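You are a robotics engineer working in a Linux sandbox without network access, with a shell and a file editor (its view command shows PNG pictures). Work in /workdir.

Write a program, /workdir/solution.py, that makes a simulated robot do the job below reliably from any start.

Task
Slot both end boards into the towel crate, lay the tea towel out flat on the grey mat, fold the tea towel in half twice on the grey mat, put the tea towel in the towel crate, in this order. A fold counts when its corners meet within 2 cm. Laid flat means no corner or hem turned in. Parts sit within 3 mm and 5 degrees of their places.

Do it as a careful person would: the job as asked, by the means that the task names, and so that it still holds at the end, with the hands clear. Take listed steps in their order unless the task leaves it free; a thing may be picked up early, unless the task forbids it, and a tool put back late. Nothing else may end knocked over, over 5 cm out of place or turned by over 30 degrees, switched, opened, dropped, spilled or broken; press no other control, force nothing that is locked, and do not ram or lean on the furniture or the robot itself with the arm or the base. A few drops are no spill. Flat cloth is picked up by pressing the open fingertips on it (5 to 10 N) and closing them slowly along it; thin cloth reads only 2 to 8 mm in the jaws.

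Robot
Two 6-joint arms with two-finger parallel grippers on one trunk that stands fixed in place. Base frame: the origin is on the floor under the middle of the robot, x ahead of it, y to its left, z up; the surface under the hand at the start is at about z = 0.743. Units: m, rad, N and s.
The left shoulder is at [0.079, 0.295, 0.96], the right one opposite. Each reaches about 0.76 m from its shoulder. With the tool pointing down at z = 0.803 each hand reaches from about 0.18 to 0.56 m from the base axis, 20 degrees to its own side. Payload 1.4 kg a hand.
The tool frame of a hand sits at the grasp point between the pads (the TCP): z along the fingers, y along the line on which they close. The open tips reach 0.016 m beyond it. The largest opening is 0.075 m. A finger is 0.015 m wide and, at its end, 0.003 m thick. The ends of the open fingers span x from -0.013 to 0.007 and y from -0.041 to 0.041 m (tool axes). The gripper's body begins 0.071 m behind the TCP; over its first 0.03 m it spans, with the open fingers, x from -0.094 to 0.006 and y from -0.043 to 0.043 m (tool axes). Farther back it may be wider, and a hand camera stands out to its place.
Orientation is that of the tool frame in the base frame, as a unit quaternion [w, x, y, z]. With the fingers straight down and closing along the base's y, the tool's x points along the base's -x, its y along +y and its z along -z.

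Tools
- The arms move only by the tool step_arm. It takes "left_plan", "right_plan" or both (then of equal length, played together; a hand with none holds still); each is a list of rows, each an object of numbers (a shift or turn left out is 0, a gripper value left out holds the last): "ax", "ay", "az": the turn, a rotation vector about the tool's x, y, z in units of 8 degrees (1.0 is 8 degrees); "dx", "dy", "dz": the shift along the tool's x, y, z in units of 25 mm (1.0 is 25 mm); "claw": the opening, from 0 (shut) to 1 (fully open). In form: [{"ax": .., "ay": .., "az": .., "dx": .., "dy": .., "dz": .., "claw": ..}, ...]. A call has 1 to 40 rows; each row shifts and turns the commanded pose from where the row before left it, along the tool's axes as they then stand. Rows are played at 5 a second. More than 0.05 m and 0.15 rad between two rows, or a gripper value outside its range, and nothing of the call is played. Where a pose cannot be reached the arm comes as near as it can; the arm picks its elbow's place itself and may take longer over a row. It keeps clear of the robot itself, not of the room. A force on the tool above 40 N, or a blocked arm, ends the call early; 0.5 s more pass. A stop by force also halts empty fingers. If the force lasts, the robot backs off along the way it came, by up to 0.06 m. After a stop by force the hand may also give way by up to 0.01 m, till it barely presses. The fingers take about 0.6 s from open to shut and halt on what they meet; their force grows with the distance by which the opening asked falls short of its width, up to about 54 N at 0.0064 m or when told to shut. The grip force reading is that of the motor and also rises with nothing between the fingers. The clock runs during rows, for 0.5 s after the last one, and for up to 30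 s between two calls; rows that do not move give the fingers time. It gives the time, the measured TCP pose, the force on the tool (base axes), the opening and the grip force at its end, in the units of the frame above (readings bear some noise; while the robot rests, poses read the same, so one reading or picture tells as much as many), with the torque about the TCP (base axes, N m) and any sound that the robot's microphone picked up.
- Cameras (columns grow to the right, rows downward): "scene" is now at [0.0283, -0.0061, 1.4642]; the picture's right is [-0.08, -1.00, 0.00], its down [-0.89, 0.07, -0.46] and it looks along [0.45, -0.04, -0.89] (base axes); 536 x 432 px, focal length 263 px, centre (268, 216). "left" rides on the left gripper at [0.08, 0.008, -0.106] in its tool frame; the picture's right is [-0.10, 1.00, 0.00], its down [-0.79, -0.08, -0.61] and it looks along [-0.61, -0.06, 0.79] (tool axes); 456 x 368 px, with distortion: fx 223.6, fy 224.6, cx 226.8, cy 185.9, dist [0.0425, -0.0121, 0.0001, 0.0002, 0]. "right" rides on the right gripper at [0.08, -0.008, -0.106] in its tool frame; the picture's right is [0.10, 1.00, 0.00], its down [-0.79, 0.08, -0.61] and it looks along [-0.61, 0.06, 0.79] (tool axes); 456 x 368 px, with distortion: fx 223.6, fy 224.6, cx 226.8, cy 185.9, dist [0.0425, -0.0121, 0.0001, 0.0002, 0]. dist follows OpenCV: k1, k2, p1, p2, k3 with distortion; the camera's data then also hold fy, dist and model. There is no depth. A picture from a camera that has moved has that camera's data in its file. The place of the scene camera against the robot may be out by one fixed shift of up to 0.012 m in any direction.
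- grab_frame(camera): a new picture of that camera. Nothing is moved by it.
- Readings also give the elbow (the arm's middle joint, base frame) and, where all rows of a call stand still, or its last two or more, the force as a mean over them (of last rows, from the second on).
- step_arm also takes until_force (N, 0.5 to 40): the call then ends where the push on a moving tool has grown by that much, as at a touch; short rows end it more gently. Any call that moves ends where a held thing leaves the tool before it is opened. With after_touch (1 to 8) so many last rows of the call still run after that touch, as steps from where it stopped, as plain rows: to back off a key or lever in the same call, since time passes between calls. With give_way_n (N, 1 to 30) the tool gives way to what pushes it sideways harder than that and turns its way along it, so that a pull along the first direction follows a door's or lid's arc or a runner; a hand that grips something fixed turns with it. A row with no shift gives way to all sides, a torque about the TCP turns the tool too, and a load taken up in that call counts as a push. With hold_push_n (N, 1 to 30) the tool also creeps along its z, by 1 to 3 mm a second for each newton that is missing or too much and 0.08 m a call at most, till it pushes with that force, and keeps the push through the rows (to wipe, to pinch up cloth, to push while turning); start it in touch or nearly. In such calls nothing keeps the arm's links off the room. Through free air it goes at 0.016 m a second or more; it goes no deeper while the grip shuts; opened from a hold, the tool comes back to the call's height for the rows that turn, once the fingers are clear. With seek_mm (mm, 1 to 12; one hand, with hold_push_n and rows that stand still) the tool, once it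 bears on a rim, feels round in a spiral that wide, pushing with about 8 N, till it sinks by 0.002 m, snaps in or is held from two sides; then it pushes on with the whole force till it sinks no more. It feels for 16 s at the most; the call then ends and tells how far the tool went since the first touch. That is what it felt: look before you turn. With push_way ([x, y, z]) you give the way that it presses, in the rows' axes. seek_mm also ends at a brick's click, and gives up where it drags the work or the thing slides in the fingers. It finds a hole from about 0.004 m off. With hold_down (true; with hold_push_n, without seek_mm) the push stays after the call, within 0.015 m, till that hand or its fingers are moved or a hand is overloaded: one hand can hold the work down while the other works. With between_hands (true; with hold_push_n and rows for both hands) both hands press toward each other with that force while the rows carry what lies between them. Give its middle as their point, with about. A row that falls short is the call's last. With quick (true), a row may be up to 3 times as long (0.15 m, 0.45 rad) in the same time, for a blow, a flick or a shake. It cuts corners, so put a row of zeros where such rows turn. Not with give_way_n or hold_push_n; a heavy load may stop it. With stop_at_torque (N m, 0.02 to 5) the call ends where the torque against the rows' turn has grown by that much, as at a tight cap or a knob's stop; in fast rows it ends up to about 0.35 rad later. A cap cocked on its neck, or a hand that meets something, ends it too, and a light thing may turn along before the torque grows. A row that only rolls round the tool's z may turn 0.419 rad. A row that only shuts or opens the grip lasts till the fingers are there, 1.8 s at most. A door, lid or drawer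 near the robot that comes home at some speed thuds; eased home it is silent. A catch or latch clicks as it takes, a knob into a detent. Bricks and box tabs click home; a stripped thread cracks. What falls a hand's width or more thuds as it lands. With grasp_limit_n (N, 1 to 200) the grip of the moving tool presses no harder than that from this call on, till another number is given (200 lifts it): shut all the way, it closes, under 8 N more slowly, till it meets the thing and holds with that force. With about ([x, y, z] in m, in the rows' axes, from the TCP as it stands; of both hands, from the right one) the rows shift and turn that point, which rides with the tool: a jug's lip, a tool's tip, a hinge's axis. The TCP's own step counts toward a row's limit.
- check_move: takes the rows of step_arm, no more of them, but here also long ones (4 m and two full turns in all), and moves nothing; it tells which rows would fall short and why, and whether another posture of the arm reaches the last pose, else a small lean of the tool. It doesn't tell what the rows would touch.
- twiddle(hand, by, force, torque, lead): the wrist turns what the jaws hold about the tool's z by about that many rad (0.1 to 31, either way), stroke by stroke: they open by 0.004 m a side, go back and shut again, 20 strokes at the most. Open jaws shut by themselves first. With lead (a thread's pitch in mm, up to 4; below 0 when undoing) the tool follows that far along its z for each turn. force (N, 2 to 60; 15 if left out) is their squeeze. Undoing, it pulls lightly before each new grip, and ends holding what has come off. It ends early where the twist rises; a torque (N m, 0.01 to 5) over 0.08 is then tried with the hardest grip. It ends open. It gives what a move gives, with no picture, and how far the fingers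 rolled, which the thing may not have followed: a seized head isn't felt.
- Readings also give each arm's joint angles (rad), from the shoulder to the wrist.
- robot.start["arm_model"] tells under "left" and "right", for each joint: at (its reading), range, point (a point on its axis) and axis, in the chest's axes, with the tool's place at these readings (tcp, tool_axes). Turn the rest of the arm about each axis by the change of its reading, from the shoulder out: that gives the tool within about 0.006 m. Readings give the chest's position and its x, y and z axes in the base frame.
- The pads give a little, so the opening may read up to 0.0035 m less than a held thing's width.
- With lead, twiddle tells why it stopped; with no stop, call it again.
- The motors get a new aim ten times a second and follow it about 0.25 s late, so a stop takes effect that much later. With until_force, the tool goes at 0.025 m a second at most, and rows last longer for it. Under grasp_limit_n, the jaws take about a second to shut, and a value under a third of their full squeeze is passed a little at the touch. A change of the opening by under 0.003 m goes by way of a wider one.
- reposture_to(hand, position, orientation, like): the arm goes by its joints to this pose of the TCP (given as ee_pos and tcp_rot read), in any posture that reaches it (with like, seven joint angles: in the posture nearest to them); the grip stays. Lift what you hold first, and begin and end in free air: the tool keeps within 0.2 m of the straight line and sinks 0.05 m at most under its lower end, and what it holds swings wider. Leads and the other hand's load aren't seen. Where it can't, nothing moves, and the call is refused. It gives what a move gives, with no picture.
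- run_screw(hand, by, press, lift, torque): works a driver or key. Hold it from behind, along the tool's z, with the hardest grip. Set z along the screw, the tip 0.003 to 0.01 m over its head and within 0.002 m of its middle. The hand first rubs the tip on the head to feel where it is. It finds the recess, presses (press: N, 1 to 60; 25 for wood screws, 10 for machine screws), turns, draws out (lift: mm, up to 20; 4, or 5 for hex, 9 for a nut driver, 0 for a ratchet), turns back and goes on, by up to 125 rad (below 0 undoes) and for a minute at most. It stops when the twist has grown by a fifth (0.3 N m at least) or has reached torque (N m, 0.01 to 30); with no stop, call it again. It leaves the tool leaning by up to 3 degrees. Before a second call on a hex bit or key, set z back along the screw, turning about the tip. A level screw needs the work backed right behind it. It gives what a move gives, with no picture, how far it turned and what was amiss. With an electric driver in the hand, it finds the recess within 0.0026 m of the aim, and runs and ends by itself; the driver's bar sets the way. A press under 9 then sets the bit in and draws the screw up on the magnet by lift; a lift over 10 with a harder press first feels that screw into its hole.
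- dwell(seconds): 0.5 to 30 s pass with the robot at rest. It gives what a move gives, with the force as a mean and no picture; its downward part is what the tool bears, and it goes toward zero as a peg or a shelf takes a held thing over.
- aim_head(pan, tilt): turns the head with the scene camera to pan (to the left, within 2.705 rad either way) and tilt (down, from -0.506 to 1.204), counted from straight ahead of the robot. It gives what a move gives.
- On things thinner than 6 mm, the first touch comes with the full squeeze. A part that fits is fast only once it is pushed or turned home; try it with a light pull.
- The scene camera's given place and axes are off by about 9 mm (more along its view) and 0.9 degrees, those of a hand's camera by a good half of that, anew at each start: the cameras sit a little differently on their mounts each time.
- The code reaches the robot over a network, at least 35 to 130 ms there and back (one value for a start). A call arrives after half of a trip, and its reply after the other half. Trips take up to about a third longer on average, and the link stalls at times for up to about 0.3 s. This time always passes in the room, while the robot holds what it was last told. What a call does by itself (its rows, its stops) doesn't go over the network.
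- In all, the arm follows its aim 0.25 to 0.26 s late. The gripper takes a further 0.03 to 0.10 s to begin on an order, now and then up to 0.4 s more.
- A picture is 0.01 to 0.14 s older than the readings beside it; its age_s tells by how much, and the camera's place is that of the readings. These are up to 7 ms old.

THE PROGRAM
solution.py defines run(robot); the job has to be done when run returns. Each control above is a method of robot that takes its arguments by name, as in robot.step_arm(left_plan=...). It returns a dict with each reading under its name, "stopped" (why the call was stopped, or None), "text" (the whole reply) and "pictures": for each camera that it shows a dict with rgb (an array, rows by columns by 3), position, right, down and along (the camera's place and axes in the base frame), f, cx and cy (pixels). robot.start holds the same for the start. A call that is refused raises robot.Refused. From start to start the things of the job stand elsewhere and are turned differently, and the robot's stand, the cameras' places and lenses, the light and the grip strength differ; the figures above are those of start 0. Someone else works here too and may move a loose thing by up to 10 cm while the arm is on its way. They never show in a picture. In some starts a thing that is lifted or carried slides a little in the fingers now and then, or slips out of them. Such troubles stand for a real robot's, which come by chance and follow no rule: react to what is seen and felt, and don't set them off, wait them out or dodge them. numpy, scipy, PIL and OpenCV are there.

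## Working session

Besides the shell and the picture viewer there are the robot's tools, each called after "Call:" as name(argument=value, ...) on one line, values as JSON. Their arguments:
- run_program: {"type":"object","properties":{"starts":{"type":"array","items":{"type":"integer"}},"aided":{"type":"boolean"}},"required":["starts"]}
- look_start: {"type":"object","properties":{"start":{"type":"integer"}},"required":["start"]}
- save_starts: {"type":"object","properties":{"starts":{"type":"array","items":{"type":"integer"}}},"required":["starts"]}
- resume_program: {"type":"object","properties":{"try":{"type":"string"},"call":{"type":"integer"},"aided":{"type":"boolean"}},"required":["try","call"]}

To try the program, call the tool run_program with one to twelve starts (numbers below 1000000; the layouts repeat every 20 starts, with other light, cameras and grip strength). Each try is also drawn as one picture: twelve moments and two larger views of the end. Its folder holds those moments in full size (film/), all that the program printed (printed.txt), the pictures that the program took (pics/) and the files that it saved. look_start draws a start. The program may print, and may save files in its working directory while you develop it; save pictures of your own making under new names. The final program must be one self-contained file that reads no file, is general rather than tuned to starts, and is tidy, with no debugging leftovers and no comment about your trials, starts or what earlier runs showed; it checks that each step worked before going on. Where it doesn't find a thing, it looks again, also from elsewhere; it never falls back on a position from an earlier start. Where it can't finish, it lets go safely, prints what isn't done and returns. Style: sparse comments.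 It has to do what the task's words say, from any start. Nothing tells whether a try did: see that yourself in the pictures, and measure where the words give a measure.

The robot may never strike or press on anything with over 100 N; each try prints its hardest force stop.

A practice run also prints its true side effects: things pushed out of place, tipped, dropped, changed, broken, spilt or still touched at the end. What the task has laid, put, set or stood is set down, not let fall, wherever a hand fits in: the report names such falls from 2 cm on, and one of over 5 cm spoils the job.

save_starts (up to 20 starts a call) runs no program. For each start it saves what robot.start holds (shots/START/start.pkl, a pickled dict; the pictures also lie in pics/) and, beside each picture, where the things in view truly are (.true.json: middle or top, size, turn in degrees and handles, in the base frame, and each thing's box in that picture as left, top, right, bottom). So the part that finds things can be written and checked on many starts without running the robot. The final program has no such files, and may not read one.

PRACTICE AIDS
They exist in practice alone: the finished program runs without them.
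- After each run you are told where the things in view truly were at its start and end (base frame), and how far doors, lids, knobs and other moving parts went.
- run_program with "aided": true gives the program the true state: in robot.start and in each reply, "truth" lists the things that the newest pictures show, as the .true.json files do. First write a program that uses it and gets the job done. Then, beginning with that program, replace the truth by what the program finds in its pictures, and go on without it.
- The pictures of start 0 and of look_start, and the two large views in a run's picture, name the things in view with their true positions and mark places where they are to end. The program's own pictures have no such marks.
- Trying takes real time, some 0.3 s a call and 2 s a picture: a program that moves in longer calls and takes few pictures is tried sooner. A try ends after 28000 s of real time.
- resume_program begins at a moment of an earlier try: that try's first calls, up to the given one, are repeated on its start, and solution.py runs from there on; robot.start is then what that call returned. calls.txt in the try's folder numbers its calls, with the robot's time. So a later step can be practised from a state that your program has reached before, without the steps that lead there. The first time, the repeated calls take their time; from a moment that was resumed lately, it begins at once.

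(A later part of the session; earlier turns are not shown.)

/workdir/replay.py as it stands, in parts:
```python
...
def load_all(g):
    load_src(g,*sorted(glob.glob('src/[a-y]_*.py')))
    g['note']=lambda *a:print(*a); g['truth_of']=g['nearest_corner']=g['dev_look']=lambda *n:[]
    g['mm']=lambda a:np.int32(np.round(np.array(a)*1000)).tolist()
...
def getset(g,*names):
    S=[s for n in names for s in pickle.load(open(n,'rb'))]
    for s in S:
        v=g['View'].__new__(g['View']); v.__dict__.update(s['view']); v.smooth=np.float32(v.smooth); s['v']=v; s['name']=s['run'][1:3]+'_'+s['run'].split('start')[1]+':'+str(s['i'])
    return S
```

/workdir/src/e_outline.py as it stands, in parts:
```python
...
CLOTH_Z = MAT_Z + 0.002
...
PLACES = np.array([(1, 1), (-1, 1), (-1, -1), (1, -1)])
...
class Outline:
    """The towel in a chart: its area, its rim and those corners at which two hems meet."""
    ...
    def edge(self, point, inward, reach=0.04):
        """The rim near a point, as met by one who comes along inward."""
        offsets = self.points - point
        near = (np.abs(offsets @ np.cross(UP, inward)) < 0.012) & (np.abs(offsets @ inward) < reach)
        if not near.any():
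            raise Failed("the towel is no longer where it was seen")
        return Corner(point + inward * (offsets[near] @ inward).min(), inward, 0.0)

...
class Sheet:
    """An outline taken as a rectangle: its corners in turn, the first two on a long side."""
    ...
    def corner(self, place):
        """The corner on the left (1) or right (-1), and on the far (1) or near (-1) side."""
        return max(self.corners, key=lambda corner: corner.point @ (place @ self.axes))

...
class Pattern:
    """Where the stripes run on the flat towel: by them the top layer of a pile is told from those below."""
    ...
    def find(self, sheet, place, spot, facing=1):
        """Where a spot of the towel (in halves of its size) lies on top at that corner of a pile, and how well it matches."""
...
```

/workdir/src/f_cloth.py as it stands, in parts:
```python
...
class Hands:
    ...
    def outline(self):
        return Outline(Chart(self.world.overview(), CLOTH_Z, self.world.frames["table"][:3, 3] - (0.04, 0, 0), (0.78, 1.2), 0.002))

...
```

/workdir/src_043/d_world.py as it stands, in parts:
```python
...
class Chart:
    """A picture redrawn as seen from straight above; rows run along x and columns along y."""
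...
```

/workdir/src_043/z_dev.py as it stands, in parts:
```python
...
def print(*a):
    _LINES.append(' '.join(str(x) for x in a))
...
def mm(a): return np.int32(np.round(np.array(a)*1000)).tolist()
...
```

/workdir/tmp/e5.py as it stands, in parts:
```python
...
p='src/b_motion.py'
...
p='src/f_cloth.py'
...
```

```bash
cd /workdir && sed -n 135,175p src/f_cloth.py; grep -n "def \|^class " src/e_boards.py; sed -n '/def find(self/,/def take/p' src/e_boards.py | head -90; sed -n '/def advance/,$p' src/e_boards.py
```

```text
                poses[hand] = self.eased(hand, tips_at(point, turn(lean * swing) @ tools[hand][:3, :3]))
            options.append((self.body.between_arms({hand: [tool] for hand, tool in poses.items()}), poses))
            if len(tools) < 2 or options[-1][0] > 0.022:
                break
        return max(options, key=lambda option: option[0])[1]

    def paths(self, stops):
        stops = [self.spaced(tools) for tools in stops]
        return {hand: [tools[hand] for tools in stops] for hand in stops[0]}

    def posed(self, hand, holds):
        """The ways in which the hand can take these holds."""
        arm, drift, able = self.body.arms[hand], self.body.drift[hand], []
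        for hold, side, lean in itertools.product(holds, (-1, 1), np.radians(range(-20, 41, 5))):
            option = copy.copy(hold)
            option.sides, option.rotation = (side,), downward(heading(hold.inward) + side * np.pi / 2, lean)
            if side not in hold.sides or arm.room(option.pose()) < 0:
                continue
            told = drift.told(option.pose())
            reach = min(arm.room(shifted(told, UP * 0.04)), arm.room(drift.told(shifted(option.pose(0, 0.02), hold.sweep))))
            if reach < 0.04:
                continue
            room = min(min(arm.off_trunk(shifted(told, on - UP * 0.015), hold.width), self.world.off_things(shifted(option.pose(), on), hold.width))
                       for on in np.unique([0 * hold.sweep, hold.sweep], axis=0))
            if room > 0.004:
                option.balls = arm.balls(option.pose(0.5), hold.width)
                option.cost += 30 * max(0.02 - room, 0) + 2 * max(0.15 - reach, 0) + 0.03 * arm.joints(told)[5] ** 2
                option.cost += hold.awkward(level(arm.bearing(hold.point)), lean)
                able.append(option)
        return able

    def choose(self, holds):
        """The cheapest hold for each hand that keeps the arms apart, and the cost; None if there is none."""
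        able = {hand: options if options and options[0].balls is not None else self.posed(hand, options) for hand, options in holds.items()}
        if not all(able.values()):
            return None, np.inf
        balls = [np.array([hold.balls for hold in able[hand]] if hand in able else
                          [self.body.arms[hand].balls(self.body.tool(hand), self.body.width(hand))]) for hand in HANDS]
        left, right = (np.array([hold.cost for hold in able[hand]] if hand in able else [0.0]) for hand in HANDS)
        room = apart(balls[0][:, None], balls[1][None])
        cost = np.where(room > 0.012, left[:, None] + right[None] + 30 * np.maximum(0.03 - room, 0), np.inf)
13:def whiteness(rgb):
17:def bright_bars(chart, allowed, width, count):
42:def upright(frame):
46:def tilted(frame):
50:def levelled(frame, z):
56:def edge_grip(along, lean):
66:def in_slot(offsets, depths, roll):
73:class Joiner:
81:    def __init__(self, world):
85:    def paleness(self, view, frame):
94:    def guesses(self, view):
107:    def find(self):
134:    def freedom(self, frame):
137:    def slots(self):
142:    def seated(self, part, slot):
148:    def overhang(view, frame):
156:    def sight(self, hand, part, loose, starts):
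175:    def grip_for(self, hand, place, grips):
187:    def take(self, hand, part, frame, grip):
193:    def clasp(self, hand, part, grip, back, width):
207:    def held(self):
213:    def bring(self, *frames, speed=0.15):
218:    def carry(self, goal):
225:    def release(self, hand, back=UP):
233:    def hand_over(self):
246:    def spot(self):
250:    def set_down(self):
260:    def ease(self, slot, wanted, depths, roll, steps=1, until=None):
273:    def feel_in(self, slot, sweep):
291:    def insert(self, number):
308:    def advance(self):
336:    def put_down(self):
    def find(self):
        """Looks over the table; returns the boards that show."""
        world = self.world
        self.body.park()
        view = world.overview()
        for part in BOARDS:
            world.frames.pop(part, None)
        world.find_crate(view)
        guesses, found = [guess for guess in self.guesses(view) if self.paleness(view, guess) > 0.1], []
        for part in BOARDS:
            fits = []
            for guess in guesses:
                world.frames[part] = guess
                fit = world.refine(view, {part: self.freedom(guess)}, (3, 2, 1.5))
                frame = fit.frames[part]
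                if all(norm(apply(inverse(world.frames[other]), frame[:3, 3]) / (5, 1, 2)) > 0.03 for other in found):
                    fits.append((fit.share(part) * self.paleness(view, frame) ** 2 - 0.1 * tilted(guess) - 0.2 * (guess[2, 3] > 0.8), frame))
            fits.sort(key=lambda option: -option[0])
            note('  fits', [(round(float(a), 2), mm(f[:3, 3])) for a, f in fits if a > .15])
            if not fits or fits[0][0] < 0.3:
                world.frames.pop(part, None)
                break
            world.frames[part] = fits[0][1]
            world.cover(view, apply(fits[0][1], np.array(list(itertools.product((-0.5, 0.5), repeat=3))) * BOARD * (1, 1, 0.8)))
            found.append(part)
        return found

    def freedom(self, frame):
        return self.STANDING if upright(frame) and not tilted(frame) else self.LYING

    def slots(self):
        """The frames of both slots at the crate's rim, the farther first, with y pointing out of the crate."""
        slots = [self.world.frames["crate"] @ pose((side * SLOT_X, 0, CRATE[2]), turn(-side * np.pi / 2 * UP)) for side in (-1, 1)]
        return sorted(slots, key=lambda slot: -slot[0, 3])

    def seated(self, part, slot):
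        ends = apply(inverse(slot) @ self.world.frames[part], [(side * BOARD[0] / 2, 0, 0) for side in (-1, 1)])
        off = np.abs(ends + (0, 0, SEAT - BOARD[2] / 2)) - (BOARD[0] / 2, 0, 0)
        return upright(self.world.frames[part]) and (np.abs(off) < (0.025, 0.008, 0.008)).all()

    @staticmethod
    def overhang(view, frame):
        """How far the leading end of a standing board shows beyond that of its frame; None if it does not show."""
        reach = np.arange(-0.03, 0.04, 0.0005)
        pixels = view.project(apply(frame, BOARD / 2 * (1, 0, 1) + np.outer(reach, (1, 0, 0))))
        rgb = sample(view.smooth, pixels)
        beyond = (rgb < 0.75 * np.median(rgb[:10], axis=0)).any(1) & (sample(view.hidden, pixels, cv2.BORDER_CONSTANT, 1) == 0)
        return reach[beyond][0] if beyond.any() and upright(frame) else None

    def sight(self, hand, part, loose, starts):
        """Refits a board and other loose parts in a hand's camera, as seen from that hand; tells whether its end shows."""
        world, fits = self.world, []
        view = world.peek(hand)
        for world.frames[part] in starts:
            fits.append(world.refine(view, loose, (12, 6, 3, 2)))
        fit = max(fits, key=lambda fit: fit.share() * fit.count())
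        overhang = self.overhang(view, fit.frames[part])
        if overhang is not None:
            world.frames = fit.frames | {part: fit.frames[part] @ pose((overhang, 0, 0))}
            fit = world.refine(view, loose, (3, 2))
        note('  sight', overhang, {part: (fit.count(part), round(float(fit.share(part)), 2)) for part in loose}, truth_of('end board'), truth_of('towel crate')[:1])
        back = self.body.tool(hand) @ world.mount[hand] @ inverse(view.pose)
        for thing in loose:
            if fit.count(thing) < 15 or fit.share(thing) < 0.25:
                raise Failed(f"the {thing} is not where it was expected")
            world.frames[thing] = back @ fit.frames[thing]
        return overhang is not None

    def grip_for(self, hand, place, grips):
        """The roomiest of these grips on a board at that place, whichever way round the board is taken."""
        body, options = self.body, []
        for flip, spin, grip in itertools.product((0, np.pi), (np.eye(4), HALF_TURN), grips):
            frame = place @ pose((0, 0, 0), turn((flip, 0, 0))) @ spin
            tools = [shifted(frame @ grip, UP * rise) for rise in (0, 0.06)]
            if tools[0][2, 2] < -0.5:
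                room = min(min(body.room(hand, tool) - 0.03, 10 * body.off_trunk(hand, tool, 0.016), 0.1) for tool in tools)
                options.append((room * (2 + SIDE[hand] * frame[1, 0]), frame, grip))
        room, frame, grip = max(options, key=lambda option: option[0], default=(-1, None, None))
        return (frame, grip) if room > 0 else None

    def take(self, hand, part, frame, grip):
    def advance(self):
        """Does the next thing that is due; True once both boards sit in the crate."""
        parts, slots = self.find(), self.slots()
        free = [number for number, slot in enumerate(slots) if not any(self.seated(part, slot) for part in parts)]
        loose = [part for part in parts if not any(self.seated(part, slot) for slot in slots)]
        note('boards', [mm(self.world.frames[part][:3, 3]) for part in parts], free, truth_of('end board'))
        if not free:
            return True
        if not loose:
            raise Failed("no loose board is to be seen")
        part = min(loose, key=lambda part: self.world.frames[part][1, 3] - self.world.frames[part][0, 3])
        place = self.world.frames[part]
        hold = self.grip_for("right", place, [SLOTTING_GRIP])
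        if hold:
            self.take("right", part, *hold)
            self.insert(free[0])
            return False
        for hand in HANDS:
            grips = [grip for grip in CARRYING_GRIPS if self.grip_for(hand, self.spot(), [grip])]
            hold = self.grip_for(hand, place, grips if upright(place) else [FACE_GRIP])
            if hold:
                self.take(hand, part, *hold)
                if not upright(place):
                    self.hand_over()
                self.set_down()
                return False
        raise Failed(f"the {part} is out of reach")

    def put_down(self):
        if self.hand and self.body.width(self.hand) > 0.003:
            self.body.park([OTHER[self.hand]])
            self.set_down()
        self.hand = None
```

```bash
cd /workdir && cat tmp/t62.py; cat tmp/t68.py; cat tmp/t4.py; cat mkall; cat build.py; cat tmp/sum.py
```

```text
from replay import *
load_all(globals())
S=getset(globals(),*sys.argv[1:]); P=None
for n,s in enumerate(S):
    nxt=S[n+1]['tag'] if n+1<len(S) and S[n+1]['run']==s['run'] else ''
    if s['tag'] in('look','start') and nxt!='FOLD1': continue
    sh=Sheet(Outline(Chart(s['v'],CLOTH_Z+{'FOLD1':.002,'FIX1':.002,'FOLD2':.005,'FIX2':.005,'STOWED':.01}.get(s['tag'],0),(.49,-.07),(.78,1.2),.002))); c=s['c']; A=sh.axes.T
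    if nxt=='FOLD1':
        P=Pattern(sh); lt,rt,rb,lb=[int((c@(p@sh.axes)).argmax()) for p in PLACES]
        print(s['name'],'flat',lt,mm(P.phases*STRIPE/2/np.pi),s['open'],'%.2f'%sh.share,mm([(sh.corner(p).point-c[k])@A*p for p,k in zip(PLACES,(lt,rt,rb,lb))]))
    elif s['tag'] in('FOLD1','FIX1'):
        o=[]
        for p,t,b in((PLACES[0],lt,lb),(PLACES[1],rt,rb)):
            q,sc=P.find(sh,p,p); k=sh.corner(p).point; W=(k-sh.corner(p*(1,-1)).point)@A[:,1]
            o.append('true %s err %s %.2f seen %s outline %s W %d'%(mm((c[t]-c[b])@A*p),mm((q-c[t])@A*p),sc,mm((q-k)@A*p),mm((k@A*p)-np.maximum(c[t]@A*p,c[b]@A*p)),mm(W)))
        print('   ',s['i'],' | '.join(o).replace(', ',','))
    elif s['tag']!='STOWED' or s['run']>'044':
        p=PLACES[0]; q,sc=P.find(sh,p,-p,-1); k=sh.corner(p).point; q2,sc2=P.find(sh,PLACES[3],np.array([-1,0]),-1)
        print('   ',s['i'],s['tag'],('true %s err %s %.2f seen %s L %d near %s %.2f'%(mm((c[[lb,lt,rt,rb]]-k)@A),mm((q-c[rb])@A),sc,mm((q-k)@A),mm((k-sh.corner(PLACES[1]).point)@A[:,0]),mm((q2-sh.corner(PLACES[3]).point)@A),sc2)).replace(', ',','))
from replay import *
load_all(globals())
S=getset(globals(),sys.argv[1])
for n,s in enumerate(S):
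    if s['tag'] not in('look',): continue
    sh=Sheet(Outline(Chart(s['v'],CLOTH_Z,(.49,-.07),(.78,1.2),.002))); c=s['c']
    if sh.share<.99 or sh.dent(TOWEL)[0]>.026: continue
    P=Pattern(sh); F=[P.find(sh,p,p) for p in PLACES]
    print(s['name'],s['open'],'%.2f'%sh.share,mm(sh.dent(TOWEL)[0]),[round(sh.corner(p).quality,2) for p in PLACES],[(mm(norm(q-sh.corner(p).point)),round(float(sc),2)) for p,(q,sc) in zip(PLACES,F)],mm(sh.lengths.T.ravel()))
from fake import *
load_all(globals()); note=lambda *a:print('   ',*a) if a[0] in('goal','relay') else None
for run in sys.argv[1:]:
  L,b,w,goto,R=fake_world(globals(),run); t=time.time(); m=w.frames['mat'][:3,3]; print('=====',run,m)
  J=Joiner(w)
  for p,s in zip(BOARDS,J.slots()): w.frames[p]=shifted(s,UP*(BOARD[2]/2-SEAT))
  H=Hands(w); S=Spreader(H); F=Folder(H); H.aim=lambda *a:None; H.tauten=lambda *a:H.span() if a else .38
  fo=lambda c,*a:fake_outline(globals(),w,m[:2]+c,*a)
  H.close_up=lambda *a:fo((0,.5),(.1,.1))
  g=H.gather
  def gather(h,hold): print('    lean',round(np.degrees(np.arccos(-hold.rotation[2,2]))),hold.sides,mm(hold.point)); g(h,hold)
  H.gather=gather
  def tr(name,f):
    print(name); b.park()
    try: return f()
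    except Failed as e: print('   FAILED',e)
  o=H.outline(); Q=[fo((0,.22),(.1,.3),.5),fo((-.02,.02),(.22,.3))]; H.outline=lambda:Q.pop(0)
  tr('open',lambda:S.open_up(o))
  sh=Sheet(fo((.02,.01),(.3,.44))); tr('relay',lambda:S.relay(sh))
  sh=Sheet(fo((-.015,.005),(.3,.44),0.02)); tr('away',lambda:S.relay(sh))
  for d in sh.due(TOWEL):
    h=HANDS[int(d.point[1]<sh.centre[1])]
    for V['lift'] in (0,1): tr('untuck %s'%mm(d.point),lambda:S.untuck(h,sh.outline,d))
    tr('insp',lambda:H.inspect({h:d.point+.06*d.inward})); tr('draw',lambda:H.stroke(h,d.point+.08*d.inward,-.06*d.inward))
  tr('1',lambda:F.fold(sh)); c=np.array((-.045,-.005)); a=.33
  s2=Sheet(fo(c,(.15,.44),a)); far=sorted(sorted(s2.corners,key=lambda k:-k.point@level(a))[:2],key=lambda k:-k.point[1])
  def fix(h,k,z,e=0): H.inspect({h:k.point},.19+e); H.stroke(h,k.point+.04*k.inward,-.01*k.inward,z)
  for h,k in zip(HANDS,far): tr('fix',lambda:fix(h,k,.746))
  tr('2',lambda:F.fold_again(s2)); tr('fix',lambda:fix('left',far[0],.749))
  s3=Sheet(fo(c+level(a+np.pi/2)[:2]*.11,(.15,.22),a))
  tr('stow',lambda:F.stow(s3))
  tr('fix',lambda:fix('right',Corner(w.frames['crate'][:3,3]+(-.085,-.075,0),level(.8),1),.754,.04))
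  print(R.rows/5,time.time()-t)
#!/bin/bash
cd /workdir; ./mk $(ls src/[e-w]_*.py) "$@"
import sys,pickle
parts=sys.argv[1:]
s=''.join(open(p).read() for p in parts)
if any('z_dev' in p for p in parts):
    s+='\n_ARM_MODEL='+repr(pickle.load(open('shots/0/start.pkl','rb'))['arm_model'])+'\n'
open('solution.py','w').write(s)
compile(s,'solution.py','exec')
import sys,re
for r in sys.argv[1:]:
    out=[]
    for l in open(r+'/out.txt'):
        m=re.match(r'\[(\d+) (\d+)s\] (\S+) (.*)',l)
        if not m: continue
        n,t,k,x=m.groups()
        if k=='look':
            a=x.split(); q=''.join(str(min(9,int(float(v)*10))) for v in re.search(r'\[(.*?)\]',x)[1].split(',')); out.append(f"| {n}:{a[0][1:] if a[0][0]=='0' else a[0]} q{q}"+(f" d{a[-1]}" if float(a[0])>.9 else ''))
        elif k=='TIDY': out.append('T'+re.sub(r"[^0-9.,]","",x).replace('.0,',',').replace('0.0',''))
        elif k=='untuck': out.append('u')
        elif k=='RELAY': out.append('R'+re.sub(r"[^0-9.,]","",x).replace('.0',''))
        elif k=='relay': out.append('to' if x=='True' else 'aw')
        elif k=='neighbours': out.append('nb')
        elif k=='taut' and float(x.split()[1])<.4: out.append('s'+x.split()[1][2:4])
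        elif k=='failed' and out: out.append('F('+x[4:26]+')')
        elif k in('FOLD1','FIX1'): out.append(k+re.search(r'gaps \[(\d+, \d+)',x)[1].join('()'))
        elif k in('FOLD2','STOWED'): out.append(k+re.search(r'(\d+)\] dent',x)[1].join('()'))
    print(r.split('start')[1],' '.join(out)); print()
```

```bash
cd /workdir && cat > tmp/t70.py <<'E'
from replay import *
load_all(globals())
S=getset(globals(),*sys.argv[1:]); P=None
for n,s in enumerate(S):
    nxt=S[n+1]['tag'] if n+1<len(S) and S[n+1]['run']==s['run'] else ''
    if s['tag'] in('look','start') and nxt!='FOLD1': continue
    sh=Sheet(Outline(Chart(s['v'],CLOTH_Z+{'FOLD1':.002,'FIX1':.002,'FOLD2':.005,'FIX2':.005,'STOWED':.01}.get(s['tag'],0),(.49,-.07),(.78,1.2),.002))); c=s['c']; A=sh.axes.T
    if nxt=='FOLD1':
        P=Pattern(sh); lt,rt,rb,lb=[int((c@(p@sh.axes)).argmax()) for p in PLACES]; print(s['name'],s['open'])
    elif s['tag'] in('FOLD1','FIX1'):
        o=[]
        for p,t,b in((PLACES[0],lt,lb),(PLACES[1],rt,rb)):
            q,sc=P.find(sh,p,p); k=sh.corner(p).point; nn=sh.corner(p*(1,-1)).point; e=sh.outline.edge(nn-p[0]*.05*A[:,0],A[:,1]).point
            o.append('true %s seen %s %.2f w %d %d W %d'%(mm((c[t]-c[b])@A*p),mm((q-k)@A*p),sc,mm((q-nn)@A[:,1]),mm((q-e)@A[:,1]),mm((k-e)@A[:,1])))
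        print('   ',' | '.join(o).replace(', ',','))
E
./py tmp/t70.py tmp/set43.pkl; ./py tmp/t68.py tmp/set43.pkl | tr -d ' ' | cut -c1-150
```

```text
43_11:236 0.98
    true [1,-18] seen [3,-17] 0.96 w 136 135 W 152 | true [-5,-31] seen [-4,3] 0.95 w 161 158 W 155
    true [-1,-4] seen [0,-9] 0.97 w 138 136 W 145 | true [-5,-2] seen [-2,-6] 0.97 w 153 151 W 157
43_14:261 0.96
    true [1,-29] seen [1,-21] 0.97 w 142 142 W 163 | true [-4,-7] seen [1,-6] 0.96 w 144 142 W 148
    true [-1,-17] seen [-1,-20] 0.96 w 141 141 W 161 | true [-7,-3] seen [1,-3] 0.94 w 150 149 W 152
43_17:241 0.96
    true [-11,-1] seen [-16,-3] 0.96 w 149 152 W 155 | true [30,-4] seen [-1,-5] 0.93 w 139 133 W 138
    true [-6,1] seen [-5,-7] 0.97 w 154 160 W 167 | true [7,18] seen [-5,-22] 0.91 w 129 140 W 162
43_17:381 0.96
    true [-4,-17] seen [-1,8] 0.89 w 165 160 W 151 | true [11,-15] seen [-2,6] 0.87 w 178 172 W 166
    true [-4,-6] seen [-6,-11] 0.97 w 144 138 W 149 | true [-10,-10] seen [-11,-6] 0.97 w 147 145 W 151
43_19:369 0.93
    true [5,-29] seen [7,-24] 0.97 w 139 138 W 162 | true [-5,-19] seen [1,-16] 0.94 w 127 135 W 151
    true [-2,-8] seen [-1,-8] 0.97 w 152 151 W 159 | true [-5,-4] seen [-2,-4] 0.95 w 135 148 W 152
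43_2:258 0.97
    true [0,-32] seen [0,-32] 0.97 w 142 143 W 175 | true [2,-31] seen [6,-30] 0.98 w 147 146 W 176
    true [-5,-9] seen [-5,-7] 0.97 w 156 154 W 161 | true [-6,-1] seen [-3,0] 0.98 w 166 165 W 166
43_3:305 0.98
    true [-3,2] seen [-3,-1] 0.96 w 153 151 W 152 | true [3,2] seen [-3,-6] 0.98 w 159 154 W 160
    true [-3,2] seen [-3,-2] 0.96 w 154 151 W 153 | true [-2,3] seen [-2,-4] 0.97 w 154 155 W 159
43_5:192 0.98
    true [-4,-27] seen [-3,-33] 0.95 w 141 141 W 173 | true [2,-32] seen [7,-31] 0.96 w 144 143 W 174
    true [-3,-2] seen [-5,-7] 0.97 w 151 148 W 156 | true [-5,-2] seen [-3,-4] 0.96 w 159 157 W 161
43_8:269 0.95
    true [-14,5] seen [-13,-1] 0.96 w 155 163 W 165 | true [11,-33] seen [11,-34] 0.87 w 122 140 W 174
43_8:365 0.97
    true [24,-18] seen [6,7] 0.87 w 178 175 W 168 | true [-7,4] seen [-3,-5] 0.97 w 160 158 W 163
    true [7,-1] seen [-2,-11] 0.86 w 145 143 W 154 | true [-3,1] seen [-1,-4] 0.98 w 158 156 W 160
43_9:189 1.0
    true [-10,-20] seen [-11,-22] 0.96 w 139 141 W 163 | true [7,-31] seen [8,-26] 0.93 w 129 130 W 156
    true [-9,-20] seen [-9,-25] 0.96 w 136 140 W 165 | true [-3,-15] seen [0,-18] 0.97 w 142 148 W 166
34_1:2 1.0
    true [-12,-7] seen [-2,-2] 0.87 w 149 137 W 139 | true [0,6] seen [0,-3] 0.97 w 159 155 W 158
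35_1:2 1.0
    true [9,33] seen [-1,-13] 0.97 w 129 128 W 141 | true [8,49] seen [0,4] 0.95 w 148 148 W 144
36_1:2 1.0
    true [17,-37] seen [5,-9] 0.97 w 162 166 W 174 | true [4,-19] seen [1,-3] 0.97 w 155 158 W 161
37_1:2 1.0
    true [-5,2] seen [-5,2] 0.97 w 150 153 W 151 | true [5,-12] seen [1,-12] 0.96 w 145 144 W 156
38_1:2 1.0
    true [-8,4] seen [-7,2] 0.96 w 152 152 W 150 | true [9,-12] seen [1,-5] 0.95 w 146 146 W 151
39_1:2 1.0
    true [0,-11] seen [0,-9] 0.96 w 143 145 W 154 | true [2,7] seen [-1,-2] 0.97 w 157 157 W 159
41_1:2 1.0
    true [-9,-1] seen [-8,0] 0.97 w 149 148 W 148 | true [10,-12] seen [3,-4] 0.93 w 151 146 W 150
    true [-6,1] seen [-4,0] 0.97 w 156 154 W 154 | true [1,-1] seen [1,-2] 0.93 w 155 152 W 154
42_1:2 1.0
    true [-1,-9] seen [-1,-8] 0.96 w 144 145 W 153 | true [1,8] seen [1,-1] 0.96 w 158 156 W 157
    true [-2,-3] seen [1,0] 0.97 w 158 153 W 153 | true [0,4] seen [0,-2] 0.96 w 156 155 W 157
43_11:2360.981.0317[0.54,0.85,0.82,0.61][(13,0.94),(3,0.95),(7,0.95),(7,0.98)][437,438,321,316]
43_17:2410.961.0211[0.74,0.61,0.87,0.91][(7,0.9),(9,0.97),(7,0.96),(2,0.97)][435,439,303,305]
43_17:3810.961.0210[0.36,0.36,0.56,0.74][(1,0.93),(17,0.94),(26,0.94),(6,0.96)][424,420,299,315]
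43_2:2400.991.046[0.71,0.55,0.17,0.71][(1,0.97),(5,0.98),(3,0.92),(7,0.96)][433,443,314,313]
43_2:2580.971.0211[0.66,0.74,0.6,0.81][(4,0.97),(2,0.96),(8,0.95),(5,0.96)][437,442,295,317]
43_3:3050.981.045[0.79,0.68,0.51,0.58][(3,0.96),(6,0.94),(6,0.97),(7,0.96)][435,433,321,322]
43_5:1920.981.047[0.65,0.8,0.83,0.57][(6,0.97),(4,0.96),(9,0.96),(5,0.97)][431,445,314,319]
43_8:3650.971.0313[0.62,0.73,0.56,0.52][(6,0.97),(3,0.96),(7,0.93),(7,0.91)][428,442,304,313]
43_9:1891.01.056[0.87,0.72,0.54,0.87][(5,0.96),(7,0.93),(5,0.96),(8,0.97)][431,440,317,323]
```

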